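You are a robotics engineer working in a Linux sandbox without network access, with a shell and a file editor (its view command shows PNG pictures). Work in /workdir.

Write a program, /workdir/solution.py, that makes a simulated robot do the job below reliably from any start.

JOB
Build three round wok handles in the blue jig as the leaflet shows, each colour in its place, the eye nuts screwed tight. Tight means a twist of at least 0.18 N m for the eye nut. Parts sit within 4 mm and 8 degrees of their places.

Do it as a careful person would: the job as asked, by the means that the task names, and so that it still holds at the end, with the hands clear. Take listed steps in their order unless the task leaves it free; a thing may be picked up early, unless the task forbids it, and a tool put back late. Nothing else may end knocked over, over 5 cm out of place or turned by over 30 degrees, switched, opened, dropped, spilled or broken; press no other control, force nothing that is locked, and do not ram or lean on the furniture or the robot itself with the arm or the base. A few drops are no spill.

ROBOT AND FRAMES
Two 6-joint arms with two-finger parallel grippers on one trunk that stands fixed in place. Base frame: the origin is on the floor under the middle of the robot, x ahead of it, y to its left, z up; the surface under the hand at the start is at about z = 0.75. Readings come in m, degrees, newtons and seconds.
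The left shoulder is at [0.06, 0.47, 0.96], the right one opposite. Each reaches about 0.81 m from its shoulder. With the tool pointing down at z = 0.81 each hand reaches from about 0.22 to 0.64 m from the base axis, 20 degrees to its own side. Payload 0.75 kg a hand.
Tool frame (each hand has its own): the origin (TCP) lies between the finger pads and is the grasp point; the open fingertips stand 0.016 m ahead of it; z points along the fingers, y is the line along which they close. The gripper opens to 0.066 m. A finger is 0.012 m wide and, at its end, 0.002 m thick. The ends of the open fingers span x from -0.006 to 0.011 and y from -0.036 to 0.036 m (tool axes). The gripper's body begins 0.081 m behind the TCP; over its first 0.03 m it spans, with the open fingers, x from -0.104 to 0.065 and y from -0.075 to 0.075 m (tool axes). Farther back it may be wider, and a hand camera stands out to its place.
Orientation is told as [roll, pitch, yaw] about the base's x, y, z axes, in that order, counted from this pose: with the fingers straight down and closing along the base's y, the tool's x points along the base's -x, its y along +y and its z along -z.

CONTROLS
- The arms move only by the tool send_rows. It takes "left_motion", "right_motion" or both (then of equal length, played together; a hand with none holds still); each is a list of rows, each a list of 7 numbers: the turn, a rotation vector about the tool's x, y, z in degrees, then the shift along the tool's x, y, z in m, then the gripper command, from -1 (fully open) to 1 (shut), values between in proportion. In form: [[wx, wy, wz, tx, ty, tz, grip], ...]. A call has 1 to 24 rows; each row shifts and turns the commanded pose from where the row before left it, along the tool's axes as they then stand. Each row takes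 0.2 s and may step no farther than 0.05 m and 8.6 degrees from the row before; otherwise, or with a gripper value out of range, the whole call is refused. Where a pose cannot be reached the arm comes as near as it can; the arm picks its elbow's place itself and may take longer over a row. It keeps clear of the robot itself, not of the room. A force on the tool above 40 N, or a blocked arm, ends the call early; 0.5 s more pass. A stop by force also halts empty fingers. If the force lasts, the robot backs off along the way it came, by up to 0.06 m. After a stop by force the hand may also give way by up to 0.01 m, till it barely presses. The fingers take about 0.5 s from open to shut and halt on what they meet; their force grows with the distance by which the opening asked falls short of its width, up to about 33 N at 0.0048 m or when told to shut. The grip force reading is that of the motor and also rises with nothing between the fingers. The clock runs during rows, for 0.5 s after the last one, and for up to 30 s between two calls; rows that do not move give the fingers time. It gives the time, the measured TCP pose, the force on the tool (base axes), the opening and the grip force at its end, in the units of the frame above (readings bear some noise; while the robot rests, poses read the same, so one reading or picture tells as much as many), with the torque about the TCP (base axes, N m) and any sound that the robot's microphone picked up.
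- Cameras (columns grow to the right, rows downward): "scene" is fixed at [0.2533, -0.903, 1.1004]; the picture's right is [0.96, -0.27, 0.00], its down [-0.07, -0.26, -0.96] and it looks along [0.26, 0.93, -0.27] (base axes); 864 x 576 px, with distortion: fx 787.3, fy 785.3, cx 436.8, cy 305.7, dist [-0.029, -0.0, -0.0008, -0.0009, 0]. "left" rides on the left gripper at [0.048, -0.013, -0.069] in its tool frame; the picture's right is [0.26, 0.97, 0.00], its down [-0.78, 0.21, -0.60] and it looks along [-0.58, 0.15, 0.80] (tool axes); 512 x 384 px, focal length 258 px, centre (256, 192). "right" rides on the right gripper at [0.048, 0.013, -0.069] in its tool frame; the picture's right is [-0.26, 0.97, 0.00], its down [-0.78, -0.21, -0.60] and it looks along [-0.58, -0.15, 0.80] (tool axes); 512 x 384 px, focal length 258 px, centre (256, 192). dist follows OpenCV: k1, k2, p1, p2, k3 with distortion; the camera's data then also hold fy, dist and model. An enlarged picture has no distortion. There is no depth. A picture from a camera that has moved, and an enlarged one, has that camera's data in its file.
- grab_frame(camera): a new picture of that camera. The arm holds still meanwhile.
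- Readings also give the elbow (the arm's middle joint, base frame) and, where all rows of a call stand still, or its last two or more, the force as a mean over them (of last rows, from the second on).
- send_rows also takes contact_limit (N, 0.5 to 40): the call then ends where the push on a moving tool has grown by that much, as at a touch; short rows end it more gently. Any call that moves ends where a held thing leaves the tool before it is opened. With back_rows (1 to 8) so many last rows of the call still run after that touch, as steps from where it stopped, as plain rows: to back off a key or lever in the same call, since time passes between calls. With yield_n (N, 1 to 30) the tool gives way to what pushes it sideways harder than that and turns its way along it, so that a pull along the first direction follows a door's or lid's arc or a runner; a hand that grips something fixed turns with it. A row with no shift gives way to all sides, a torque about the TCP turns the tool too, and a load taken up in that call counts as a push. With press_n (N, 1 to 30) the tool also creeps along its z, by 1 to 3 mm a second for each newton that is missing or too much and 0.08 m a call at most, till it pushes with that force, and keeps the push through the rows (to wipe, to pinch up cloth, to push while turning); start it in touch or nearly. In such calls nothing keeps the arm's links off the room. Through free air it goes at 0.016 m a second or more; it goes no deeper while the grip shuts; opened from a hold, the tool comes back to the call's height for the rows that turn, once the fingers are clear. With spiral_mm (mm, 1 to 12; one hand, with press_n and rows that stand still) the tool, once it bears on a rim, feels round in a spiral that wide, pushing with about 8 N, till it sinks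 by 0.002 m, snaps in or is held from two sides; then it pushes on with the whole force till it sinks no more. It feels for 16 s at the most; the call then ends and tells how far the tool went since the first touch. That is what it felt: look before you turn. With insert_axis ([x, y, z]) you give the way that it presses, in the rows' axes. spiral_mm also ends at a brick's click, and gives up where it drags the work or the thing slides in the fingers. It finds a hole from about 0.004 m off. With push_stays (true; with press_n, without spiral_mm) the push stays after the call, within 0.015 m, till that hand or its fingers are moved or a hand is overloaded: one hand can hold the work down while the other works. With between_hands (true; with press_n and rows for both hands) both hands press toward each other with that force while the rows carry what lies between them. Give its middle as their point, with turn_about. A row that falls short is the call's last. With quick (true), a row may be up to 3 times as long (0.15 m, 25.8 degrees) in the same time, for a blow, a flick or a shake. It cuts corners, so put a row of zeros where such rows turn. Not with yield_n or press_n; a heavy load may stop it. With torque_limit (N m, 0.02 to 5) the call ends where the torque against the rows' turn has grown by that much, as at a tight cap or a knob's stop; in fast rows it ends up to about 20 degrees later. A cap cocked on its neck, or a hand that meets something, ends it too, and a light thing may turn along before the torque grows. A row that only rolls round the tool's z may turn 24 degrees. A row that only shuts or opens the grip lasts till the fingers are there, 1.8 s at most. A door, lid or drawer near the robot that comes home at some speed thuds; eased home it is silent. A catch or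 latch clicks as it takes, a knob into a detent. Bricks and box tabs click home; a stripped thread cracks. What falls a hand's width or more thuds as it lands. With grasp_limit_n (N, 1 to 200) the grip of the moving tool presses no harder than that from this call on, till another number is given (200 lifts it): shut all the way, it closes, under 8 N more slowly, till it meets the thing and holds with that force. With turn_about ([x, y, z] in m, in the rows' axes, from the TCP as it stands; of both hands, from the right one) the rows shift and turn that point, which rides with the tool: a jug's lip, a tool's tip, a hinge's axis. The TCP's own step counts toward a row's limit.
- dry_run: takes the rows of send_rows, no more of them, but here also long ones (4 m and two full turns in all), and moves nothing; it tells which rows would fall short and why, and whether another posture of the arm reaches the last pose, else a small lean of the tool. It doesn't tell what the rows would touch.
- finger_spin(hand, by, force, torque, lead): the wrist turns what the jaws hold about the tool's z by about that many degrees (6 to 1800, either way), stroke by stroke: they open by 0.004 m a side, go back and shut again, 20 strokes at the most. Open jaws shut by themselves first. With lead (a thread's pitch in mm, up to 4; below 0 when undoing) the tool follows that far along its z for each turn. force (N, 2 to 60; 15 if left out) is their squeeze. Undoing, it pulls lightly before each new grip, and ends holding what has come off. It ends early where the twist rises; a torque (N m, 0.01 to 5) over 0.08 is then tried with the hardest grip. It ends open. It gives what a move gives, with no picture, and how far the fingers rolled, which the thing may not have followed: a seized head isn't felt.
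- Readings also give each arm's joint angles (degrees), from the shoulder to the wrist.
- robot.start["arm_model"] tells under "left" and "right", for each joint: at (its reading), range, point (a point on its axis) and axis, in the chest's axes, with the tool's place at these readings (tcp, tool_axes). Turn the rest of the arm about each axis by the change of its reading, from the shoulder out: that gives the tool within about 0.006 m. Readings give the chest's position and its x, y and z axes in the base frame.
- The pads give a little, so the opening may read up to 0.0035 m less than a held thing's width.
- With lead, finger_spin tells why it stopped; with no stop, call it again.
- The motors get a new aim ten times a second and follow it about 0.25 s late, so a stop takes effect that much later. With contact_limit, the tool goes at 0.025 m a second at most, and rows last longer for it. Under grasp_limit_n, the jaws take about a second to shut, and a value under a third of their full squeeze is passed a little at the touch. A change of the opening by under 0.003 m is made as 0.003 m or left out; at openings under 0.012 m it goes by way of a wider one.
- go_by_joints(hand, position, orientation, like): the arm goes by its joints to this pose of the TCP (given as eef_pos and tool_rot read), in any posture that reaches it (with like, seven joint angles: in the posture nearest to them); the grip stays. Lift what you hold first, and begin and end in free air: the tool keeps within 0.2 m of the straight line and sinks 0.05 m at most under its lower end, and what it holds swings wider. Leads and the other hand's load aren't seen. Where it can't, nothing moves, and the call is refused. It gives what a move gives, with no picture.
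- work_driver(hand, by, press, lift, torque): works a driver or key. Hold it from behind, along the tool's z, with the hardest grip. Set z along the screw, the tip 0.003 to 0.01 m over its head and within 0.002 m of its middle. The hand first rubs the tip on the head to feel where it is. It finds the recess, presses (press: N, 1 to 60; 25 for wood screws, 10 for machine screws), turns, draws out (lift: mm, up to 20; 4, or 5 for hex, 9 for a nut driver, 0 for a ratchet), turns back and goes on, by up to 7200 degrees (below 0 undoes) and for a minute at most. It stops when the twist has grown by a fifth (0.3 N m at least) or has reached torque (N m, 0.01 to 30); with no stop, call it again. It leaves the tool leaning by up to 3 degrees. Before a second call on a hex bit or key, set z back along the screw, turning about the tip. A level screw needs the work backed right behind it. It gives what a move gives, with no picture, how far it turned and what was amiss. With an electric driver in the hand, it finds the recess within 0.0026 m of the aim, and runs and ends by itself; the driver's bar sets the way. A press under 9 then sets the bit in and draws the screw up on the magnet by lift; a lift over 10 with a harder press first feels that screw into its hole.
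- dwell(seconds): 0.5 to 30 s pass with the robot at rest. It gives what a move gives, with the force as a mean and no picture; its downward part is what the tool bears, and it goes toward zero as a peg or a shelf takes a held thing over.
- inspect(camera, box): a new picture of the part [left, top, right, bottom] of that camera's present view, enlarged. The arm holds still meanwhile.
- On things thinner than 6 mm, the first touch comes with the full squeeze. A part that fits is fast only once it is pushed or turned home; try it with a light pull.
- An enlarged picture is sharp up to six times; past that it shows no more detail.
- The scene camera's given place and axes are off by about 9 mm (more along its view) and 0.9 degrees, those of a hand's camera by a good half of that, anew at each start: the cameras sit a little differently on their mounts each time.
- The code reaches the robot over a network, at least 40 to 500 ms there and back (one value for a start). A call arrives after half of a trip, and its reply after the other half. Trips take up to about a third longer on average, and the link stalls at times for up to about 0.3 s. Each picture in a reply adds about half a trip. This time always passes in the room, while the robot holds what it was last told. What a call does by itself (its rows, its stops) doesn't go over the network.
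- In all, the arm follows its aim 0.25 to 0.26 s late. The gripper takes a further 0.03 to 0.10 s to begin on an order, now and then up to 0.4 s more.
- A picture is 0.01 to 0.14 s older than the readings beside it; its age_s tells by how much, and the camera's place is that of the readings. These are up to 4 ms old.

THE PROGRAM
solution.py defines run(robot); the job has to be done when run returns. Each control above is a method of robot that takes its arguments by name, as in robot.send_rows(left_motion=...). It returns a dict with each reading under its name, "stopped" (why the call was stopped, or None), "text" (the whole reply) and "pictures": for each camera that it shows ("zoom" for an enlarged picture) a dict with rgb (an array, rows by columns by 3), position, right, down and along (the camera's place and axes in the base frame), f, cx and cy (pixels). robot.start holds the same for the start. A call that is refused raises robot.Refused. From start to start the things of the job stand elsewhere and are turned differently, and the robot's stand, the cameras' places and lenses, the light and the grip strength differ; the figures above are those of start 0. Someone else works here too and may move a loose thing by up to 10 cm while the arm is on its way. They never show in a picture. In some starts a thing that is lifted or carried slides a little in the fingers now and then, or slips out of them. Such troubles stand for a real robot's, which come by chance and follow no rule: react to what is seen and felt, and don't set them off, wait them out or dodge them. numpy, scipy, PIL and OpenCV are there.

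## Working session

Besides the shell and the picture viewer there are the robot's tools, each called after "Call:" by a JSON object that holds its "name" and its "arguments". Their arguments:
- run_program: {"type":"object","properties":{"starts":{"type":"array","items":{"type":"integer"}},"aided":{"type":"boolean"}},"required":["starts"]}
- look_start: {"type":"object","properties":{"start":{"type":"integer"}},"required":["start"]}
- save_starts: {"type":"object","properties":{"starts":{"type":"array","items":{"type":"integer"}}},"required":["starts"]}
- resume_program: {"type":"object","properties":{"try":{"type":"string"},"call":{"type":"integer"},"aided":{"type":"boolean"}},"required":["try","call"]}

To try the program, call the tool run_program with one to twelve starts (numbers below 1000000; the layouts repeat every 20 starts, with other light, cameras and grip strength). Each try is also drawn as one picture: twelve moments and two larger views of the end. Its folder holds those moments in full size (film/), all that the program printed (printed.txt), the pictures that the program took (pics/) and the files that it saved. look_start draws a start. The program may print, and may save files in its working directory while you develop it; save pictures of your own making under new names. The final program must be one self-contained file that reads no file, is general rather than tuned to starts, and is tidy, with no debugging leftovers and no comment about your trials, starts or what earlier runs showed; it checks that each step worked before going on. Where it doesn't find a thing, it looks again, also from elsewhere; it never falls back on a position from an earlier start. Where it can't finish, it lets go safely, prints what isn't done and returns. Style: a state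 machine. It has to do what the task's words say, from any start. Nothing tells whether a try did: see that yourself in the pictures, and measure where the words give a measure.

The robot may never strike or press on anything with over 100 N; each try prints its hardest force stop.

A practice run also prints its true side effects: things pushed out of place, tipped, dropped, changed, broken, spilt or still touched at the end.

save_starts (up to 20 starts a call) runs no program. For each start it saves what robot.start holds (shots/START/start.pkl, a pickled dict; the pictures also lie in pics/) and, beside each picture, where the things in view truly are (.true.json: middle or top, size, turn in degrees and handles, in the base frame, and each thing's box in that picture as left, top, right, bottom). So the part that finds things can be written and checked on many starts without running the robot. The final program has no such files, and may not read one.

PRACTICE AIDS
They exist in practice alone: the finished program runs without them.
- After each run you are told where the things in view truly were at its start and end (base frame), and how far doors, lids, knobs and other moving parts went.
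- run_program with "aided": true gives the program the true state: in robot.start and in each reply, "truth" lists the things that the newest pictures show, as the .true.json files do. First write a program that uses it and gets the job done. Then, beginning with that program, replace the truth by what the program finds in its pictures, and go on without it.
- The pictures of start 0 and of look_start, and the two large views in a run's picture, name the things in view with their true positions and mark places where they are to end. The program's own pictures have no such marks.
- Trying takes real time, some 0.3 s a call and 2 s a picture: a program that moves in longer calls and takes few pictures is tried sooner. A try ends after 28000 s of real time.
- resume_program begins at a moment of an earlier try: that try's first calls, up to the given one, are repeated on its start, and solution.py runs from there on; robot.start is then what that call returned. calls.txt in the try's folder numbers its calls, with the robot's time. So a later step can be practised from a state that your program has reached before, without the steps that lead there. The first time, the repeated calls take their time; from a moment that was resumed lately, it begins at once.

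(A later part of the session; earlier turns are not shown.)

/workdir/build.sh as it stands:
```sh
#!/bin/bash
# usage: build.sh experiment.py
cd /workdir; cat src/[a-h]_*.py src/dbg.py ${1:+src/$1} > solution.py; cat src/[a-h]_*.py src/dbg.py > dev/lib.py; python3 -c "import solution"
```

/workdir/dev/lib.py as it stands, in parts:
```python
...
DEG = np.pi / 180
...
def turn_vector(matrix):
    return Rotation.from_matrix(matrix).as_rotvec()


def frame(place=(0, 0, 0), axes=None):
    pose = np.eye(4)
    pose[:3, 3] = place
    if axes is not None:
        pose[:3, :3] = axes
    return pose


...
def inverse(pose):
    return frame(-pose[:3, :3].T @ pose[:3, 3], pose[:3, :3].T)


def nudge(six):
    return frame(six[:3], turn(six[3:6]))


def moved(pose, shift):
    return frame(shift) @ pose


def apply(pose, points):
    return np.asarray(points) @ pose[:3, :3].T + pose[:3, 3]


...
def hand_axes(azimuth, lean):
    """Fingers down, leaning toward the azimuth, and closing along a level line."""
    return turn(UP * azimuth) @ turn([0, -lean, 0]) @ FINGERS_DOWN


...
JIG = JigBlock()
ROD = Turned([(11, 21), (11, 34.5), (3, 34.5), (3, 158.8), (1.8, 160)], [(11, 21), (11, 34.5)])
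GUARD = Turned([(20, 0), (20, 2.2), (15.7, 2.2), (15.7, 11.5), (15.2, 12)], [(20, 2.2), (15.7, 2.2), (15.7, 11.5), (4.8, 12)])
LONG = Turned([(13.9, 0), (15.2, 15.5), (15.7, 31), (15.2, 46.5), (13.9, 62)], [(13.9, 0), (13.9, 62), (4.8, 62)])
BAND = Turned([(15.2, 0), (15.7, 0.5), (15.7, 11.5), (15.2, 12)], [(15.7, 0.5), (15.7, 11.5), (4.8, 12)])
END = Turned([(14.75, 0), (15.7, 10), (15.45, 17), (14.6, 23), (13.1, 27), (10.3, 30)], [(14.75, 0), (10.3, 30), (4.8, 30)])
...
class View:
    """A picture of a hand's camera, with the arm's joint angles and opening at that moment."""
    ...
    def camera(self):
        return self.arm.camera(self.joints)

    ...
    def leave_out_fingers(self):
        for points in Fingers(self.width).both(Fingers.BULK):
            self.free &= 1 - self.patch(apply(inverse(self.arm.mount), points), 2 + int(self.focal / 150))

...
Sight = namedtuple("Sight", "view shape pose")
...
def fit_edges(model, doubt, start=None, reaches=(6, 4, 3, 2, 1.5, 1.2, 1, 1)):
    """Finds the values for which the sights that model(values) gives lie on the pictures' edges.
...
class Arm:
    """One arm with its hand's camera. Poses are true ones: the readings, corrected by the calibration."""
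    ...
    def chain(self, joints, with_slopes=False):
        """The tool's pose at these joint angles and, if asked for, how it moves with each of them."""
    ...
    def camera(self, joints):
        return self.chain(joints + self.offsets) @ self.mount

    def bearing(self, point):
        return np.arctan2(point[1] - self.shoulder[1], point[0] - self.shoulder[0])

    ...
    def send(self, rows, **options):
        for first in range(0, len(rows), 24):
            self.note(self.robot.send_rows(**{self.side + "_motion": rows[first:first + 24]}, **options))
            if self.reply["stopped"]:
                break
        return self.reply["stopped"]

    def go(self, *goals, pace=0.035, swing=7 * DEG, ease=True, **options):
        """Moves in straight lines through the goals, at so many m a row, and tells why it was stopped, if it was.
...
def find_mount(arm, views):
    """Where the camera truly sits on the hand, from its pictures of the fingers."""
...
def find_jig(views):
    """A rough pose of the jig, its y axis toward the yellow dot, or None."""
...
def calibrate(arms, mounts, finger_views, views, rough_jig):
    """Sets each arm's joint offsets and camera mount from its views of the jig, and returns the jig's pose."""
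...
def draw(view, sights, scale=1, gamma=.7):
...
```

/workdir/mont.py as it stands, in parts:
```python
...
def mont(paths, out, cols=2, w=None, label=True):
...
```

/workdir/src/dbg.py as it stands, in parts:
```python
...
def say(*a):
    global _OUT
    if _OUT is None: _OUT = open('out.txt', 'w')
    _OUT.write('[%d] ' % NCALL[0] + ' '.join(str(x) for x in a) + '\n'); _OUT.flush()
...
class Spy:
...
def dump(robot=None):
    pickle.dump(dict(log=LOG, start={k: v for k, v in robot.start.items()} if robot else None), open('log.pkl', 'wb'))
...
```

```bash
cd /workdir; cat runs/007_start1/out.txt runs/007_start3/out.txt
```

```text
[9] left mount [-2.32  5.15 -3.63] [-0.36  0.38  0.4 ] 0.9393666755414513 0.42434019300000003
[29] right mount [ 3.24  2.75 -7.35] [-0.34  0.35 -0.25] 0.8949575520735213 0.3382093399999999
[42] jig [[ 1.   -0.07  0.    0.5 ]
 [ 0.07  1.    0.   -0.01]
 [ 0.    0.    1.    0.75]
 [ 0.    0.    0.    1.  ]] 0.29973896600000005
[46] skip left [ 0.5  -0.01  0.78] 0.8726646259971648 -0.3490658503988659
[48] skip left [ 0.5  -0.01  0.78] -0.8726646259971648 -0.3490658503988659
[52] skip left [ 0.5  -0.01  0.78] -1.5707963267948966 0.0
[52] skip left [ 0.5  -0.01  0.78] 1.3962634015954636 0.0
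[61] skip right [ 0.5  -0.01  0.78] -0.8726646259971648 -0.3490658503988659
[65] skip right [ 0.5  -0.01  0.78] -1.5707963267948966 0.0
[65] skip right [ 0.5  -0.01  0.78] 1.3962634015954636 0.0
[66] jig [493.47 -28.93 750.01] [0.   0.   0.32] 2.743295495
[66] left [ 0.08 -0.1   0.17 -0.94  1.41 -2.79] [-2.31  5.43 -3.59] [-0.15  0.39  0.44]
[66] right [ 1.55  0.45 -0.47 -3.21  0.64 -1.74] [ 2.96  2.26 -7.32] [-0.66  0.52 -0.2 ]
[71] 1.5/3.6[-0.03 -0.51  0.26 -0.07  0.22] 1.8/7.6[ 0.11 -0.51 -0.41  0.14  0.27] 1.5/1.3[ 0.03 -0.28  0.26 -0.45  0.  ] 1.2/5.4[ 0.   -0.21 -0.6   0.33  0.47]
[75] 2.4/-2.7[ 0.04  0.07  0.26 -0.1   0.47] 0.4/-1.9[-0.05  0.1   0.15  0.04 -0.09] 1.3/0.2[-0.03  0.03 -0.16 -0.09  0.5 ] 1.2/-0.9[ 0.03  0.09  0.03  0.14 -0.3 ]
[79] 0.7/-2.2[ 0.03 -0.01  0.4  -0.12 -0.17] 0.7/1.7[ 0.01 -0.02 -0.31  0.13  0.43] 0.4/-1.5[ 0.02  0.02  0.24 -0.17 -0.26] 0.3/-0.9[ 0.01  0.05  0.08  0.06 -0.09]
[83] 0.8/4.8[ 0.02 -0.29 -0.34  0.17  0.29] 0.6/-1.0[ 0.01  0.21 -0.21  0.11  0.09] 1.2/-1.7[-0.    0.23 -0.14 -0.33  0.14] 0.8/-4.8[ 0.    0.26  0.36  0.07 -0.14]
[87] 1.1/1.1[-0.05 -0.02 -0.13 -0.06 -0.12] 1.5/-2.2[-0.02 -0.01  0.36  0.24  0.05] 1.8/3.1[-0.05  0.   -0.52 -0.04  0.02] 1.6/-2.8[-0.03  0.04  0.39 -0.01  0.08]
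[91] 1.8/-7.0[-0.13  0.45  0.42 -0.11 -0.35] 1.7/3.7[ 0.16 -0.05 -0.6  -0.01  0.53] 0.4/-2.1[ 0.03  0.04  0.33  0.01 -0.35] 0.7/0.4[-0.07 -0.08  0.06  0.03  0.05]
[97] 0.9/1.0[-0.01 -0.08 -0.02  0.33  0.01] 0.6/3.2[-0.01 -0.08 -0.45  0.23  0.5 ] 0.6/1.8[-0.02 -0.06 -0.27  0.01  0.49] 0.9/-1.1[-0.01 -0.02  0.2   0.19  0.03]
[101] 0.3/4.3[-0.   -0.33 -0.17  0.06  0.31] 0.8/4.4[-0.   -0.3  -0.18  0.1  -0.02] 0.3/4.6[-0.03 -0.3  -0.27  0.01  0.27] 0.6/0.3[-0.03 -0.24  0.42  0.   -0.27]
[105] 1.3/4.5[-0.15 -0.08 -0.67  0.18  0.53] 1.9/-1.4[ 0.24 -0.02  0.36 -0.22 -0.56] 0.6/-0.7[-0.11 -0.01  0.12  0.25  0.  ] 0.7/0.9[ 0.01 -0.05 -0.05 -0.18 -0.11]
[109] 0.5/8.7[-0.02 -0.7  -0.27  0.    0.52] 0.1/-3.4[-0.01  0.24  0.16 -0.01 -0.17] 0.9/-1.0[-0.03  0.24 -0.26  0.32  0.06] 0.6/-3.8[ 0.    0.24  0.25  0.18 -0.37]
[113] 2.0/-3.3[-0.18  0.31 -0.05 -0.01  0.18] 1.9/-7.1[ 0.19  0.38  0.59 -0.06 -0.62] 1.1/-3.9[-0.07  0.33  0.    0.04  0.23] 0.6/-2.9[ 0.12  0.32 -0.14 -0.3   0.26]
[117] 0.8/-6.7[-0.07  0.75 -0.22  0.42 -0.  ] 1.5/1.0[-0.04 -0.09 -0.02 -0.32  0.12] 0.4/2.1[-0.01 -0.06 -0.3   0.15  0.39] 1.5/0.1[-0.03 -0.06  0.   -0.13  0.41]
[123] 0.8/-0.5[ 0.1  -0.05  0.19 -0.28 -0.07] 0.8/-0.5[-0.05 -0.03  0.15  0.22 -0.02] 0.3/0.1[ 0.03 -0.01 -0.02 -0.04  0.12] 0.5/0.3[-0.06 -0.03 -0.03  0.3  -0.05]
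[127] 0.7/0.1[ 0.07 -0.03  0.03 -0.43 -0.05] 0.9/-0.1[-0.22 -0.05  0.08  0.34  0.04] 0.3/0.3[ 0.09  0.01 -0.08 -0.22  0.04] 0.1/-0.2[-0.05  0.02  0.01  0.17 -0.03]
[131] 1.4/-0.4[ 0.05 -0.08  0.2  -0.42  0.01] 1.0/0.4[ 0.08 -0.04 -0.03  0.15  0.03] 0.1/0.2[ 0.06 -0.01 -0.02 -0.22  0.04] 0.9/0.4[ 0.07 -0.03 -0.03  0.11  0.04]
[135] 2.2/3.3[-0.02 -0.26 -0.26 -0.17 -0.06] 2.0/-0.6[0.01 0.05 0.02 0.5  0.31] 0.9/-0.7[ 0.05  0.07  0.03 -0.35 -0.28] 1.3/-0.7[0.   0.07 0.01 0.4  0.11]
[139] 1.2/-2.3[ 0.04  0.23  0.11 -0.39 -0.04] 0.1/0.2[-0.03 -0.   -0.04  0.13  0.08] 0.7/-1.1[-0.01  0.02  0.21  0.09 -0.17] 0.1/0.6[-0.01  0.01 -0.14  0.01  0.21]
[143] 0.9/3.3[-0.02 -0.41 -0.02 -0.02 -0.04] 0.5/-0.7[-0.01  0.09 -0.   -0.01  0.09] 0.8/-0.8[-0.03  0.1   0.03  0.09 -0.33] 0.8/-1.0[ 0.05  0.12  0.01 -0.02  0.13]
[9] left mount [-2.87 -1.7  -7.18] [-0.13  0.04  0.44] 0.9281770174613713 0.38719794899999993
[29] right mount [ 3.3  -2.74  1.36] [-0.22 -0.17 -0.42] 0.9039426671248316 0.343407142
[42] jig [[ 1.   -0.02  0.    0.5 ]
 [ 0.02  1.    0.   -0.04]
 [ 0.    0.    1.    0.75]
 [ 0.    0.    0.    1.  ]] 0.23176466799999984
[46] skip left [ 0.5  -0.04  0.78] 0.8726646259971648 -0.3490658503988659
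[46] skip left [ 0.5  -0.04  0.78] 0.0 -0.3839724354387525
[46] skip left [ 0.5  -0.04  0.78] -0.8726646259971648 -0.3490658503988659
[50] skip left [ 0.5  -0.04  0.78] -1.5707963267948966 0.0
[50] skip left [ 0.5  -0.04  0.78] 1.3962634015954636 0.0
[65] skip right [ 0.5  -0.04  0.78] -1.5707963267948966 0.0
[65] skip right [ 0.5  -0.04  0.78] 1.3962634015954636 0.0
[66] jig [500.98 -30.34 749.92] [0.  0.  0.1] 2.885368212
[66] left [-1.9  -0.15 -0.18  4.89  0.47 -1.01] [-2.66 -1.78 -7.19] [-0.18 -0.07  0.42]
[66] right [-0.11 -0.59  0.51  0.49 -0.24  0.7 ] [ 1.05 -2.06  6.87] [ 0.19 -0.12  0.22]
[71] 3.0/0.3[-0.14 -0.77  1.39 -0.29 -0.75] 1.2/3.9[ 0.02 -0.21 -0.34  0.27  0.37] 0.4/-1.7[ 0.01 -0.    0.33 -0.12 -0.37] 1.7/-1.3[ 0.02 -0.02  0.25  0.4  -0.11]
[75] 0.4/-1.8[ 0.09  0.21 -0.07 -0.2  -0.  ] 0.8/-2.3[ 0.11  0.19  0.06 -0.1  -0.09] 0.8/0.6[ 0.01  0.18 -0.49  0.19  0.53] 1.6/-0.2[ 0.01  0.16 -0.22 -0.21 -0.23]
[79] 2.1/-0.5[ 0.08 -0.07  0.17  0.32  0.11] 1.4/0.2[ 0.04 -0.01 -0.03 -0.52  0.06] 1.1/-1.3[ 0.03  0.03  0.2   0.23 -0.23] 0.5/1.3[ 0.02  0.05 -0.33 -0.16  0.2 ]
[83] 2.2/-1.0[-0.06  0.62 -0.93  0.12  0.22] 0.6/-4.2[ 0.08  0.62 -0.45 -0.16  0.56] 3.6/-9.6[-0.08  0.58  0.49  0.36  0.53] 1.5/0.0[ 0.16 -0.37  0.67 -0.32 -0.2 ]
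[87] 2.5/-4.1[-0.08  0.02  0.61  0.21  0.13] 0.8/-2.4[-0.    0.05  0.37 -0.23 -0.37] 1.0/2.8[-0.    0.04 -0.65  0.24  0.82] 0.7/-3.0[-0.    0.02  0.57 -0.06 -0.76]
[91] 1.6/-4.6[ 0.03  0.15  0.48 -0.04 -0.02] 2.1/4.5[ 0.01  0.18 -1.13  0.2   0.52] 2.1/-2.4[-0.01  0.17  0.04 -0.34  0.42] 0.7/-3.4[-0.05  0.12  0.39  0.3  -0.23]
[97] 2.2/3.7[-0.07 -0.62  0.44 -0.21  0.1 ] 1.2/5.1[ 0.04 -0.58  0.25  0.23 -0.32] 1.7/4.5[-0.04 -0.57  0.27 -0.39 -0.12] 2.5/4.0[ 0.05 -0.55  0.21  0.31  0.48]
[101] 2.4/10.5[ 0.05 -0.85 -0.1  -0.36 -0.5 ] 0.7/8.8[-0.08 -0.8  -0.1   0.33  0.43] 1.1/8.0[ 0.09 -0.8   0.2  -0.27 -0.46] 0.3/10.5[-0.1  -0.75 -0.51  0.43  0.71]
[105] 1.0/1.3[ 0.09 -0.26  0.36 -0.26 -0.66] 0.5/1.4[ 0.07  0.06 -0.41 -0.09  0.5 ] 1.1/1.3[-0.07  0.1  -0.37  0.34  0.08] 1.1/1.5[ 0.01  0.1  -0.43 -0.24  0.17]
[109] 0.6/-1.0[ 0.   -0.02  0.22 -0.16 -0.15] 0.1/-0.3[ 0.    0.01  0.03 -0.03 -0.02] 0.3/-3.6[-0.01 -0.    0.73  0.1  -0.86] 0.7/-2.1[-0.02  0.01  0.32  0.09 -0.12]
[113] 1.8/0.2[ 0.17  0.09 -0.19 -0.04  0.06] 2.1/-1.3[ 0.09  0.13 -0.01  0.36  0.  ] 1.3/-1.9[-0.02  0.12  0.12 -0.35 -0.1 ] 1.3/2.5[-0.01  0.15 -0.76  0.41  0.63]
[117] 2.3/-10.9[-0.06  0.99  0.16 -0.35 -0.69] 1.7/-9.5[-0.02  0.75  0.18  0.52  0.04] 1.8/0.8[-0.03 -0.3   0.37 -0.28  0.06] 0.3/2.1[-0.03 -0.13 -0.13  0.01  0.13]
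[123] 0.6/-2.2[ 0.11  0.4  -0.17 -0.45 -0.02] 1.2/1.2[-0.05 -0.08 -0.1   0.35 -0.07] 1.2/0.7[ 0.14 -0.07 -0.06 -0.58  0.44] 0.9/0.7[-0.23 -0.04 -0.09  0.39 -0.01]
[127] 2.0/1.2[ 0.04  0.03 -0.29 -0.18 -0.08] 1.2/1.4[ 0.   -0.04 -0.23  0.33  0.22] 1.4/-2.0[-0.04 -0.01  0.46 -0.33 -0.61] 3.5/-0.7[ 0.35 -0.02  0.15  0.14  0.21]
[131] 1.8/1.9[-0.2  -0.35  0.18 -0.07 -0.09] 0.9/2.1[ 0.02 -0.31  0.07  0.25  0.05] 2.2/2.3[-0.06 -0.23 -0.09 -0.29 -0.26] 0.8/-0.2[-0.08  0.05 -0.06  0.37  0.25]
[135] 0.8/0.9[-0.01 -0.05 -0.12 -0.2   0.09] 1.4/-1.5[ 0.12  0.04  0.26  0.1  -0.27] 0.5/0.7[ 0.    0.01 -0.17 -0.06  0.16] 0.6/-0.7[-0.08 -0.    0.15  0.15 -0.1 ]
[139] 1.8/-2.8[ 0.02  0.64 -0.47 -0.47  0.14] 0.9/-0.0[-0.   -0.04  0.08  0.29 -0.22] 1.3/-0.3[-0.11 -0.03  0.09  0.01  0.13] 1.1/0.2[-0.03 -0.03  0.01 -0.11 -0.27]
[143] 1.3/3.3[-0.13 -0.4  -0.07 -0.03  0.49] 1.3/-1.9[-0.1   0.25  0.01  0.   -0.43] 1.1/-2.1[ 0.06  0.24  0.03 -0.14  0.17] 0.4/-0.6[ 0.04  0.07  0.   -0.01  0.06]
```

```bash
cd /workdir; cat > src/x2.py <<'E'
def park(arm):
    s = np.sign(arm.shoulder[1])
    arm.go(frame((0.36, s * 0.27, 1.06), hand_axes(-s * 30 * DEG, 0)))
def run(robot):
    robot = Spy(robot)
    try: run2(robot)
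    finally: dump(robot)
def run2(robot):
    arms = [Arm(robot, s) for s in ('left', 'right')]
    for a in arms: park(a)
    amp = np.array([.2, 1.0, .5, .3, .3, .3]) * DEG
    for a, P, lean in ((arms[0], (.498, .055, .94), 14), (arms[1], (.45, -.25, .87), 5)):
        G = frame(P, hand_axes(a.bearing(P), lean * DEG)); a.go(moved(G, (-.02, 0, .03))); a.go(G)
        q0 = a.joints.copy(); cur = np.zeros(6)
        def to(*us, n=2):
            nonlocal cur
            rows = []
            for u in us:
                u = u * amp
                for k in range(n): rows += a.rows(a.chain(q0 + cur + (u - cur) * k / n), a.chain(q0 + cur + (u - cur) * (k + 1) / n))
                cur = u
            t = a.reply['clock']; a.send(rows); say('%s dt %.1f' % (np.array(us), a.reply['clock'] - t), (a.joints - q0) / amp)
        to(-3, n=6)
        for u in list(np.arange(-2.5, 3.1, .5)) + list(np.arange(2.5, -3.1, -.5)): to(u)
        for k in range(4): to(-3)
        say('kicks')
        for u in (0.5, 1, 1.25, 1.5, 2): to(u - 2.5, u - 2.5, -2.5 + max(0, u - 1), n=2)
        say('slow reversals')
        for u in (2, -2, 2, -2): to(u, n=8)
        say('fast reversals')
        for u in (2, -2, 2, -2): to(u, n=1)
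        park(a)
E
./build.sh x2.py
```

```text
(no output)
```

Call:
{"name": "run_program", "arguments": {"starts": [3]}}

```text
start 3: the program ran to its end; ended at 154 s after 92 calls; force stops 0; side effects: none; picture: runs/008_start3/film.png
truly, at the start (base frame, m): socket rod middle [0.623, 0.285, 0.834], turned -90.0 degrees; flame guard middle [0.539, 0.294, 0.756], turned -74.0 degrees; beech long grip middle [0.625, -0.273, 0.781], turned -105.0 degrees; red grip band middle [0.337, 0.033, 0.756], turned -119.0 degrees; green grip end middle [0.628, -0.345, 0.765], turned -87.0 degrees; socket rod middle [0.623, 0.225, 0.834], turned -90.0 degrees; flame guard middle [0.534, 0.218, 0.756], turned -93.0 degrees; green long grip middle [0.546, -0.412, 0.781], turned -87.0 degrees; white grip band middle [0.332, 0.273, 0.756], turned -89.0 degrees; black grip end middle [0.557, -0.332, 0.765], turned -85.0 degrees; socket rod middle [0.623, 0.165, 0.834], turned -90.0 degrees; flame guard middle [0.424, 0.089, 0.756], turned -79.0 degrees; black long grip middle [0.593, -0.154, 0.781], turned -112.0 degrees; yellow grip band middle [0.463, 0.193, 0.756], turned -85.0 degrees; beech grip end middle [0.405, -0.252, 0.765], turned -112.0 degrees; eye nut middle [0.326, -0.196, 0.77], turned -68.0 degrees
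truly, at the end (base frame, m): socket rod middle [0.623, 0.285, 0.834], turned -90.0 degrees; flame guard middle [0.539, 0.294, 0.756], turned -74.0 degrees; beech long grip middle [0.625, -0.273, 0.781], turned -105.0 degrees; red grip band middle [0.337, 0.033, 0.756], turned -119.0 degrees; green grip end middle [0.628, -0.345, 0.765], turned -87.0 degrees; socket rod middle [0.623, 0.225, 0.834], turned -90.0 degrees; flame guard middle [0.534, 0.218, 0.756], turned -93.0 degrees; green long grip middle [0.546, -0.412, 0.781], turned -87.0 degrees; white grip band middle [0.332, 0.273, 0.756], turned -89.0 degrees; black grip end middle [0.557, -0.332, 0.765], turned -85.0 degrees; socket rod middle [0.623, 0.165, 0.834], turned -90.0 degrees; flame guard middle [0.424, 0.089, 0.756], turned -79.0 degrees; black long grip middle [0.593, -0.154, 0.781], turned -112.0 degrees; yellow grip band middle [0.463, 0.193, 0.756], turned -85.0 degrees; beech grip end middle [0.405, -0.252, 0.765], turned -112.0 degrees; eye nut middle [0.326, -0.196, 0.77], turned -68.0 degrees
```

```bash
cd /workdir; cat runs/008_start3/out.txt
```

```text
[5] [-3] dt 2.2 [-3.45 -1.19 -2.58 -2.2  -2.87 -2.96]
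[6] [-2.5] dt 1.4 [-3.51 -1.52 -2.38 -2.8  -3.98 -3.09]
[7] [-2.] dt 1.3 [-3.25 -1.55 -1.75 -2.28 -4.3  -3.07]
[8] [-1.5] dt 1.4 [-2.25 -1.57 -1.52 -1.48 -3.25 -2.67]
[9] [-1.] dt 1.3 [-2.28 -1.56 -1.39 -1.26 -2.6  -2.4 ]
[10] [-0.5] dt 1.4 [-2.16 -1.16 -0.82  0.34 -2.59 -2.4 ]
[11] [0.] dt 1.4 [-0.61 -0.66  0.03 -0.33 -2.26  0.  ]
[12] [0.5] dt 1.3 [-0.38  0.38 -0.53  0.28  0.89  0.34]
[13] [1.] dt 1.4 [ 0.36  0.52 -0.22  0.86  0.62  0.68]
[14] [1.5] dt 1.3 [0.87 1.25 0.65 1.38 0.23 0.93]
[15] [2.] dt 1.4 [1.34 1.83 0.83 1.68 1.42 1.21]
[16] [2.5] dt 1.3 [1.38 2.12 1.77 3.02 1.61 1.26]
[17] [3.] dt 1.4 [1.92 2.64 2.05 3.04 2.39 1.29]
[18] [2.5] dt 1.4 [2.04 2.7  1.26 2.67 3.15 1.5 ]
[19] [2.] dt 1.4 [1.84 2.74 0.67 2.64 2.04 1.64]
[20] [1.5] dt 1.3 [1.58 2.72 0.78 2.33 1.6  1.56]
[21] [1.] dt 1.4 [ 1.37  2.69 -0.42  1.03  1.53  1.33]
[22] [0.5] dt 1.3 [ 0.67  2.64 -0.51  0.38  0.24  1.33]
[23] [0.] dt 1.4 [ 0.09  2.63 -1.55  0.38  0.25 -0.35]
[24] [-0.5] dt 1.5 [ 0.01  1.89 -1.86 -0.61  0.71 -0.22]
[25] [-1.] dt 1.3 [-1.54  1.13 -1.87 -0.39 -1.06 -0.93]
[26] [-1.5] dt 1.4 [-1.59  0.72 -2.17 -0.38 -1.22 -0.96]
[27] [-2.] dt 1.3 [-2.32 -0.21 -2.05 -0.93 -2.63 -1.29]
[28] [-2.5] dt 1.5 [-2.62 -0.8  -2.   -2.2  -4.49 -1.42]
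[29] [-3.] dt 1.3 [-3.1  -1.39 -2.24 -2.11 -4.2  -3.35]
[30] [-3] dt 1.4 [-3.16 -1.41 -2.49 -2.11 -4.   -3.38]
[31] [-3] dt 1.3 [-3.23 -1.46 -2.55 -2.07 -3.95 -3.42]
[32] [-3] dt 1.3 [-3.23 -1.5  -2.65 -2.07 -4.02 -3.42]
[33] [-3] dt 1.4 [-3.32 -1.49 -2.86 -2.1  -3.85 -3.22]
[33] kicks
[34] [-2.  -2.  -2.5] dt 2.1 [-2.96 -1.53 -3.2  -2.11 -2.02 -3.3 ]
[35] [-1.5 -1.5 -2.5] dt 2.2 [-2.5  -1.52 -2.97 -1.33 -2.2  -2.9 ]
[36] [-1.25 -1.25 -2.25] dt 2.1 [-2.49 -1.49 -3.02 -1.   -2.19 -2.95]
[37] [-1. -1. -2.] dt 2.2 [-1.46 -1.04 -2.6  -1.25 -1.31 -1.3 ]
[38] [-0.5 -0.5 -1.5] dt 2.1 [-1.5  -1.06  0.44 -0.84 -2.94 -1.39]
[38] slow reversals
[39] [2] dt 2.6 [1.37 1.82 0.49 1.63 1.77 1.56]
[40] [-2] dt 2.5 [-1.45 -0.42 -0.82 -1.87 -2.94 -1.09]
[41] [2] dt 2.5 [ 0.81  1.95 -0.02  1.91  2.71  0.43]
[42] [-2] dt 2.6 [-1.6   0.09 -2.81 -1.5  -1.31 -0.68]
[42] fast reversals
[43] [2] dt 1.3 [1.91 1.71 0.35 1.26 0.97 1.73]
[44] [-2] dt 1.4 [-0.34 -0.35  0.02 -1.73 -3.29 -0.51]
[45] [2] dt 1.3 [ 1.14  2.05 -0.54  1.96  1.37  1.64]
[46] [-2] dt 1.4 [-1.01  0.93 -5.61 -1.81  0.76 -1.48]
[50] [-3] dt 2.1 [-2.74 -1.71 -1.24 -3.49 -3.64 -2.52]
[51] [-2.5] dt 1.4 [-2.93 -1.79 -1.26 -3.1  -4.22 -2.85]
[52] [-2.] dt 1.4 [-3.1  -1.82 -1.31 -2.8  -3.7  -3.06]
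[53] [-1.5] dt 1.3 [-2.96 -1.82 -1.29 -3.06 -3.69 -1.24]
[54] [-1.] dt 1.3 [-2.92 -1.79 -1.28 -1.66 -1.94 -1.33]
[55] [-0.5] dt 1.4 [-1.99 -1.32 -1.01 -1.34 -1.82 -0.92]
[56] [0.] dt 1.3 [-1.17 -0.93  0.   -1.37 -1.58 -0.67]
[57] [0.5] dt 1.4 [-0.24 -0.27  0.02 -0.91 -0.83  1.34]
[58] [1.] dt 1.3 [ 0.2   0.16  0.76 -0.03 -0.75  1.44]
[59] [1.5] dt 1.4 [ 0.9   0.49  1.65  0.02 -0.64  1.51]
[60] [2.] dt 1.3 [ 1.25  1.06  1.82  0.84 -0.59  1.35]
[61] [2.5] dt 1.4 [1.1  1.61 2.25 1.62 1.46 2.13]
[62] [3.] dt 1.3 [1.25 2.03 2.79 1.69 2.13 2.18]
[63] [2.5] dt 1.3 [1.28 2.05 2.79 1.7  2.4  2.19]
[64] [2.] dt 1.4 [1.34 2.01 2.6  1.3  1.54 2.13]
[65] [1.5] dt 1.3 [1.26 2.04 1.82 0.87 1.58 2.02]
[66] [1.] dt 1.3 [1.04 2.   1.65 0.38 1.3  2.11]
[67] [0.5] dt 1.4 [0.3  1.94 1.55 0.18 0.3  0.07]
[68] [0.] dt 1.4 [-0.52  1.34  0.76 -0.55 -1.83  0.21]
[69] [-0.5] dt 1.3 [-0.8   0.83  0.68 -0.68 -1.61  0.13]
[70] [-1.] dt 1.4 [-1.51  0.67 -0.04 -1.02 -1.57 -1.4 ]
[71] [-1.5] dt 1.4 [-2.15 -0.08 -0.16 -1.55 -2.15 -1.25]
[72] [-2.] dt 1.3 [-2.56 -0.55 -0.78 -2.69 -2.45 -1.54]
[73] [-2.5] dt 1.4 [-2.95 -1.13 -1.63 -2.63 -2.91 -2.75]
[74] [-3.] dt 1.3 [-3.05 -1.67 -1.86 -3.13 -2.67 -2.58]
[75] [-3] dt 1.4 [-3.22 -1.77 -1.98 -3.15 -2.86 -2.65]
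[76] [-3] dt 1.3 [-3.23 -1.85 -2.   -3.14 -2.89 -2.66]
[77] [-3] dt 1.4 [-3.26 -1.89 -2.06 -3.14 -2.96 -2.67]
[78] [-3] dt 1.3 [-3.31 -1.9  -2.16 -3.15 -2.83 -2.69]
[78] kicks
[79] [-2.  -2.  -2.5] dt 2.2 [-3.28 -1.95 -2.14 -3.15 -2.6  -2.68]
[80] [-1.5 -1.5 -2.5] dt 2.1 [-3.16 -1.94 -2.22 -3.14 -1.57 -2.64]
[81] [-1.25 -1.25 -2.25] dt 2.2 [-2.98 -1.98 -1.62 -2.48 -2.33 -2.24]
[82] [-1. -1. -2.] dt 2.1 [-2.41 -1.94 -1.65 -2.67 -1.19 -2.05]
[83] [-0.5 -0.5 -1.5] dt 2.2 [-1.42 -1.52 -1.31 -1.64 -0.77 -1.67]
[83] slow reversals
[84] [2] dt 2.6 [0.74 0.95 1.92 0.13 0.31 1.07]
[85] [-2] dt 2.6 [-2.47 -0.44 -1.01 -1.6  -1.89 -1.81]
[86] [2] dt 2.5 [-0.17  1.28  0.22  1.21  2.03  0.59]
[87] [-2] dt 2.6 [-3.6  -0.62 -1.22 -1.38 -1.57 -3.62]
[87] fast reversals
[88] [2] dt 1.3 [-1.8   0.86  1.    1.3   1.79 -0.93]
[89] [-2] dt 1.4 [-3.09 -0.67 -0.83 -2.34 -1.07 -2.04]
[90] [2] dt 1.3 [ 0.04  0.93  1.59  0.59  0.31 -0.07]
[91] [-2] dt 1.4 [-1.95 -0.83 -0.45 -3.14 -1.23 -0.89]
```

```bash
cd /workdir; cat > dev/off.py <<'E'
import os; os.environ['OMP_NUM_THREADS']=os.environ['OPENBLAS_NUM_THREADS']='1'
import sys; sys.path.insert(0,'/workdir/dev'); sys.path.insert(0,'/workdir')
import lib; from lib import *; import json, glob; from mont import mont
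lib.RECORD=False
class Fake:
    def __init__(s,start): s.start=start
def load(run):
    run=glob.glob(f'/workdir/runs/{run}*')[0]; D=pickle.load(open(run+'/log.pkl','rb')); r=Fake(D['start']); arms=[Arm(r,s) for s in ('left','right')]
    return D['log'],arms,run
def mk(l,arms,adopt=False,mask=True):
    a=arms[l['side']=='right']
    if adopt: a.offsets,a.mount=l['offsets'],l['mount']
    v=View({**l['pic'],'rgb':cv2.imdecode(l['pic']['rgb'],1)},a,l['joints'],l['width']); v.n=l['n']
    if mask: v.leave_out_fingers()
    return v
def truth(st):
    T={}
    for f in glob.glob(f'/workdir/shots/{st%20}/pics/*.true.json'):
        for t in json.load(open(f))['things']: T[t['name'],tuple(t['centre'])]=t
    return list(T.values())
E
cat > dev/t6.py <<'E'
from off import *
log,arms,run=load(sys.argv[1]); pics=[l for l in log if l['kind']=='pic']
fv=[];views=[];mounts=[]
for a in arms:
    ls=[l for l in pics if l['side']==a.side]; f=[mk(l,arms) for l in ls[:4]]; m,s=find_mount(a,f); a.mount=a.told_mount@nudge(m); mounts.append(m); fv+=f
    views+=[mk(l,arms) for l in ls[4:]]
jig=calibrate(arms,mounts,fv,views,find_jig(views)); print(jig[:3,3]*1e3)
S=[Sight(v,JIG,inverse(v.camera())@jig) for v in views]
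SH={'band':BAND,'guard':GUARD,'long':LONG,'end':END,'rod':ROD}
for t in truth(int(run.split('start')[1])):
    for k in SH:
        if k in t['name']: S+=[Sight(v,SH[k],inverse(v.camera())@frame((*t['centre'][:2],t['foot_top_z'][0]))) for v in views]
mont([draw(v,S) for v in views[::int(sys.argv[2])]],'/workdir/v/a.png',4,512)
E
cd dev; python3 t6.py 007_start3 2
```

```text
[501.13 -31.36 749.94]
```

View /workdir/v/a.png

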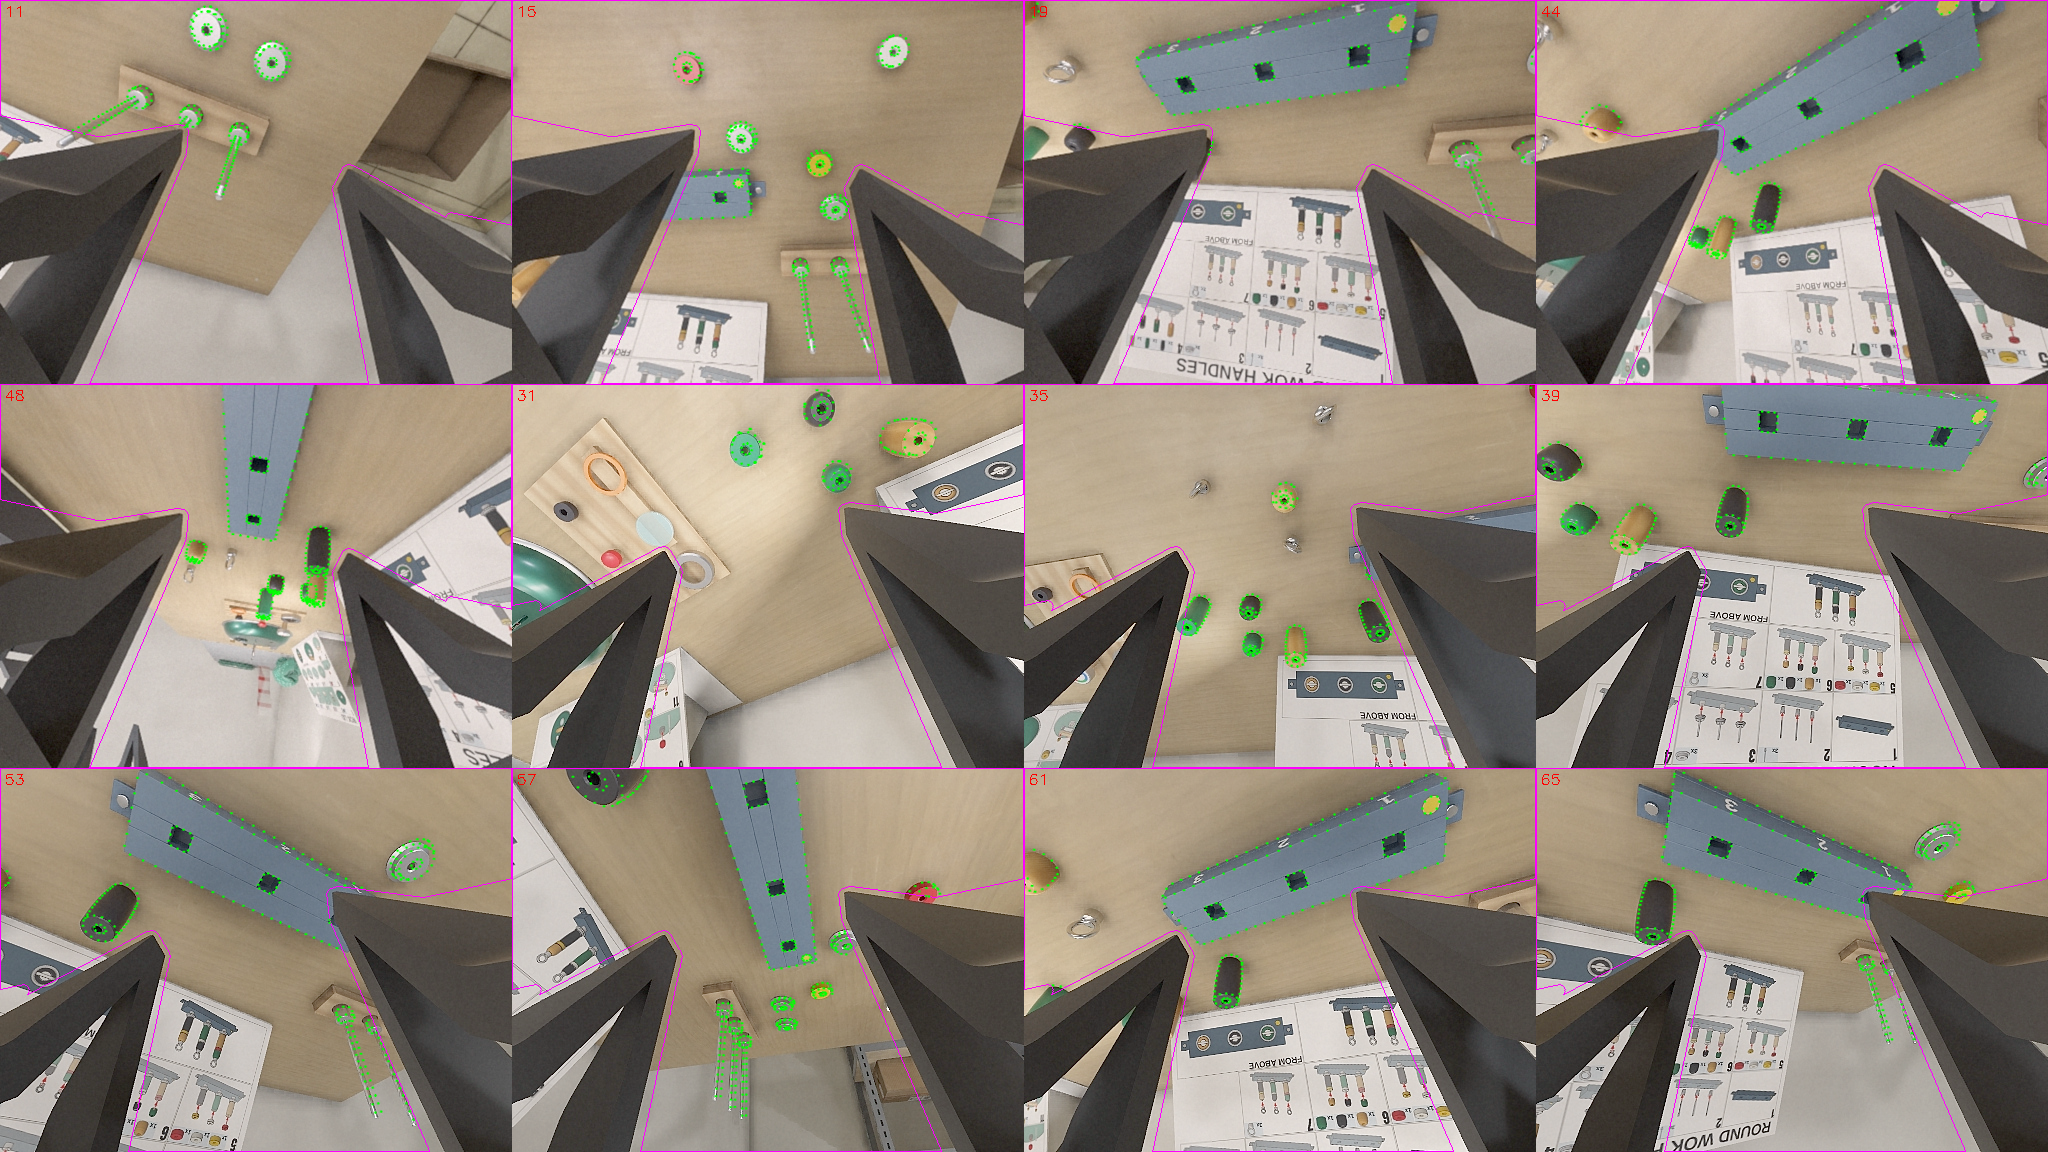

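```bash
cd /workdir; cat > dev/t7.py <<'E'
from off import *
log,arms,run=load(sys.argv[1]); pics=[l for l in log if l['kind']=='pic']
fv=[];views=[];mounts=[]
for a in arms:
    ls=[l for l in pics if l['side']==a.side]; f=[mk(l,arms) for l in ls[:4]]; m,s=find_mount(a,f); a.mount=a.told_mount@nudge(m); mounts.append(m); fv+=f
    views+=[mk(l,arms) for l in ls[4:]]
jig=calibrate(arms,mounts,fv,views,find_jig(views)); print(jig[:3,3]*1e3)
for a,m in zip(arms,mounts): a.mount=a.told_mount@nudge(m)
SH={'band':BAND,'guard':GUARD,'long':LONG,'end':END,'rod':ROD}
objs=[(SH[k],frame((*t['centre'][:2],t['foot_top_z'][0]))) for t in truth(int(run.split('start')[1])) for k in SH if k in t['name']]
C={}
for it in range(3):
  for v in views:
    c0=C.get(v,v.camera()); ob=objs+([(JIG,jig)] if it else [])
    f=fit_edges(lambda x:[Sight(v,s,inverse(c0@nudge(x))@T) for s,T in ob],[.005]*3+[.02]*3,reaches=(6,5,4,3,2,1.5,1,1)); C[v]=c0@nudge(f.values); v.sp=f.spread; v.sup=np.nanmean(f.support)
  f=fit_edges(lambda x:[Sight(v,JIG,inverse(C[v])@jig@nudge(x)) for v in views],[.005]*3+[.01]*3); jig=jig@nudge(f.values); print('jig',jig[:3,3]*1e3,turn_vector(jig[:3,:3])/DEG)
for a in arms:
    vs=[v for v in views if v.arm is a]
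    def res(x,raw=False):
        a.offsets=x; r=[]
        for v in vs:
            E=inverse(v.camera())@C[v]; P=np.array([0,-.06,.26]); e=np.r_[(apply(E,P)-P)*1e3,turn_vector(E[:3,:3])/DEG]
            r.append(e if raw else e/[1,1,1,.3,.3,.2])
        return np.array(r) if raw else np.ravel(r)
    x=least_squares(res,a.offsets,loss='soft_l1').x; print(a.side,x/DEG)
    for v,r in zip(vs,res(x,True)): print(v.n,r,'%.2f'%v.sup,v.sp*[1e3,1e3,1e3,57,57,57])
E
cd dev; python3 t7.py 007_start3;  python3 t7.py 007_start1
```

```text
[501.13 -31.36 749.94]
jig [498.26 -29.73 750.04] [ 0.12 -0.2   0.08]
jig [498.24 -29.72 750.04] [ 0.11 -0.21  0.08]
jig [498.22 -29.72 750.04] [ 0.1  -0.21  0.08]
left [-1.83 -0.78  0.91  5.01 -0.03 -1.26]
11 [ 0.35  1.57  2.02  0.14 -0.08  0.19] 0.72 [1.62 2.13 1.5  0.37 0.31 0.21]
13 [ 2.09  0.98  1.95 -0.38 -0.1   0.03] 0.72 [2.01 3.25 1.14 0.46 0.3  0.13]
15 [ 0.93 -0.14  1.12 -0.2  -0.19  0.05] 0.71 [1.86 2.14 0.78 0.33 0.3  0.1 ]
17 [ 0.78 -0.83  0.55 -0.05 -0.13 -0.04] 0.71 [1.01 1.45 0.78 0.27 0.17 0.14]
19 [-0.17  0.11  0.06  0.14 -0.09 -0.18] 0.83 [1.09 1.75 0.79 0.38 0.18 0.12]
21 [-0.44 -0.87 -1.02 -0.27 -0.12  0.06] 0.71 [2.04 1.5  0.66 0.19 0.29 0.23]
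44 [-0.28 -0.79 -0.52 -0.12 -0.16 -0.1 ] 0.76 [1.38 1.24 0.54 0.24 0.23 0.21]
46 [ 0.88  0.15 -1.36 -0.07 -0.03 -0.3 ] 0.75 [0.99 1.25 0.59 0.28 0.16 0.1 ]
48 [-1.19 -0.39 -1.86  0.03 -0.18 -0.07] 0.65 [1.38 1.64 1.41 0.23 0.19 0.3 ]
50 [-1.1   0.8  -0.27  0.04 -0.14 -0.13] 0.72 [1.3  1.19 0.65 0.23 0.21 0.18]
right [-0.3   0.09 -0.23  0.87  0.23  0.95]
31 [ 0.33 -0.02  3.51  0.29 -0.12 -0.07] 0.61 [3.1  2.54 1.96 0.53 0.54 0.33]
33 [-0.55  0.52 -1.9   0.33 -0.31 -0.2 ] 0.74 [3.36 3.22 2.54 0.48 0.51 0.36]
35 [-0.86  1.08 -0.49  0.25  0.09  0.01] 0.72 [2.69 3.31 1.29 0.48 0.39 0.2 ]
37 [-0.69 -0.39  2.04  0.24  0.21  0.17] 0.72 [1.85 2.39 1.34 0.49 0.28 0.16]
39 [-0.08  0.22  0.4  -0.09 -0.02  0.06] 0.79 [0.91 1.99 0.84 0.4  0.13 0.08]
41 [ 0.86 -0.33  0.06 -0.23  0.03 -0.02] 0.77 [1.73 1.52 0.63 0.21 0.25 0.1 ]
53 [ 0.35 -0.07 -0.26 -0.07  0.03  0.05] 0.81 [1.03 1.08 0.44 0.23 0.18 0.09]
55 [ 0.96 -0.33 -0.18 -0.44 -0.05 -0.02] 0.77 [1.05 0.76 0.41 0.13 0.17 0.15]
57 [ 1.02 -0.46 -0.01 -0.42 -0.08 -0.06] 0.77 [1.12 0.89 0.47 0.14 0.19 0.15]
59 [ 0.4  -0.01 -0.13 -0.11  0.03  0.03] 0.78 [1.06 1.11 0.46 0.24 0.18 0.09]
61 [0.18 0.41 0.35 0.08 0.02 0.02] 0.89 [1.46 1.53 0.58 0.34 0.26 0.14]
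63 [0.04 0.57 0.25 0.   0.09 0.08] 0.88 [1.43 1.45 0.65 0.3  0.23 0.13]
65 [ 0.24 -0.01 -1.05 -0.14  0.04  0.05] 0.78 [1.12 1.2  0.54 0.25 0.18 0.13]
[495.69 -26.81 749.98]
jig [498.17 -29.65 749.48] [ 0.15 -0.49  0.01]
jig [498.24 -29.67 749.5 ] [ 0.09 -0.68  0.03]
jig [498.27 -29.69 749.5 ] [ 0.07 -0.7   0.03]
left [-0.16  0.66 -0.96 -0.99  1.67 -3.35]
11 [-3.19 -0.51 -1.04  0.08  0.14  0.09] 0.67 [1.29 3.18 1.89 0.62 0.23 0.18]
13 [-0.73 -1.91  2.05 -0.02  0.22  0.06] 0.75 [1.48 2.29 1.08 0.32 0.23 0.09]
15 [ 0.5   0.57 -0.57  0.48  0.33  0.11] 0.75 [1.72 1.95 0.7  0.3  0.27 0.09]
17 [-1.29  1.32  1.04  0.22  0.06 -0.  ] 0.71 [1.11 1.41 0.74 0.26 0.19 0.14]
19 [-0.49  1.4   1.07  0.2  -0.07  0.03] 0.76 [1.24 1.54 0.63 0.3  0.19 0.14]
21 [ 1.53  0.2  -0.53  0.25  0.06 -0.  ] 0.72 [1.81 1.69 0.84 0.21 0.27 0.18]
44 [ 0.14  0.35  0.07  0.36  0.02 -0.02] 0.73 [1.09 1.48 0.47 0.27 0.19 0.16]
46 [-0.99  0.64  0.35  0.17  0.01  0.19] 0.69 [1.1  1.44 0.64 0.31 0.16 0.12]
48 [ 0.04  0.97 -0.03  0.26  0.03 -0.  ] 0.74 [1.05 1.37 0.46 0.26 0.2  0.15]
50 [ 1.09  0.99  0.63  0.15  0.01 -0.22] 0.68 [1.27 0.92 0.48 0.15 0.21 0.18]
52 [ 0.71 -1.47 -0.16  0.28 -0.   -0.05] 0.70 [0.92 1.4  0.51 0.25 0.15 0.18]
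right [ 1.42  0.59 -0.64 -3.45  0.3  -1.57]
31 [-0.03  0.21 -2.58 -0.72 -0.45 -0.3 ] 0.56 [3.09 2.86 2.16 0.58 0.49 0.35]
33 [ 1.98 -0.35 -5.46  0.48 -0.2  -0.12] 0.57 [3.13 3.06 2.53 0.47 0.51 0.32]
35 [-0.58 -1.22 -1.67  0.09  0.54  0.12] 0.57 [3.53 3.6  1.92 0.53 0.51 0.29]
37 [ 1.29 -0.48  0.32  0.16 -0.11 -0.02] 0.63 [2.81 3.31 1.77 0.62 0.47 0.26]
39 [-0.45  0.43  0.39 -0.17 -0.11  0.05] 0.63 [1.56 2.39 1.07 0.48 0.22 0.15]
41 [ 1.37 -0.2   1.51 -0.18  0.03  0.06] 0.62 [1.78 1.84 0.78 0.25 0.26 0.11]
55 [-0.23  1.03  0.84  0.01 -0.14 -0.  ] 0.62 [0.99 1.09 0.38 0.21 0.18 0.11]
57 [ 0.36  0.48  1.25 -0.3  -0.09 -0.07] 0.64 [1.   1.32 0.76 0.2  0.18 0.15]
59 [ 0.45  0.37  1.51 -0.35 -0.02  0.01] 0.65 [1.05 1.49 1.   0.23 0.19 0.14]
61 [-0.36  0.78  1.25  0.01 -0.07  0.02] 0.66 [0.98 0.92 0.36 0.19 0.18 0.11]
63 [-0.79  1.16  1.59 -0.05 -0.14 -0.12] 0.66 [1.16 1.73 0.65 0.34 0.17 0.11]
65 [-0.67  0.11  0.52  0.02 -0.25 -0.1 ] 0.64 [1.02 0.81 0.4  0.17 0.17 0.14]
```

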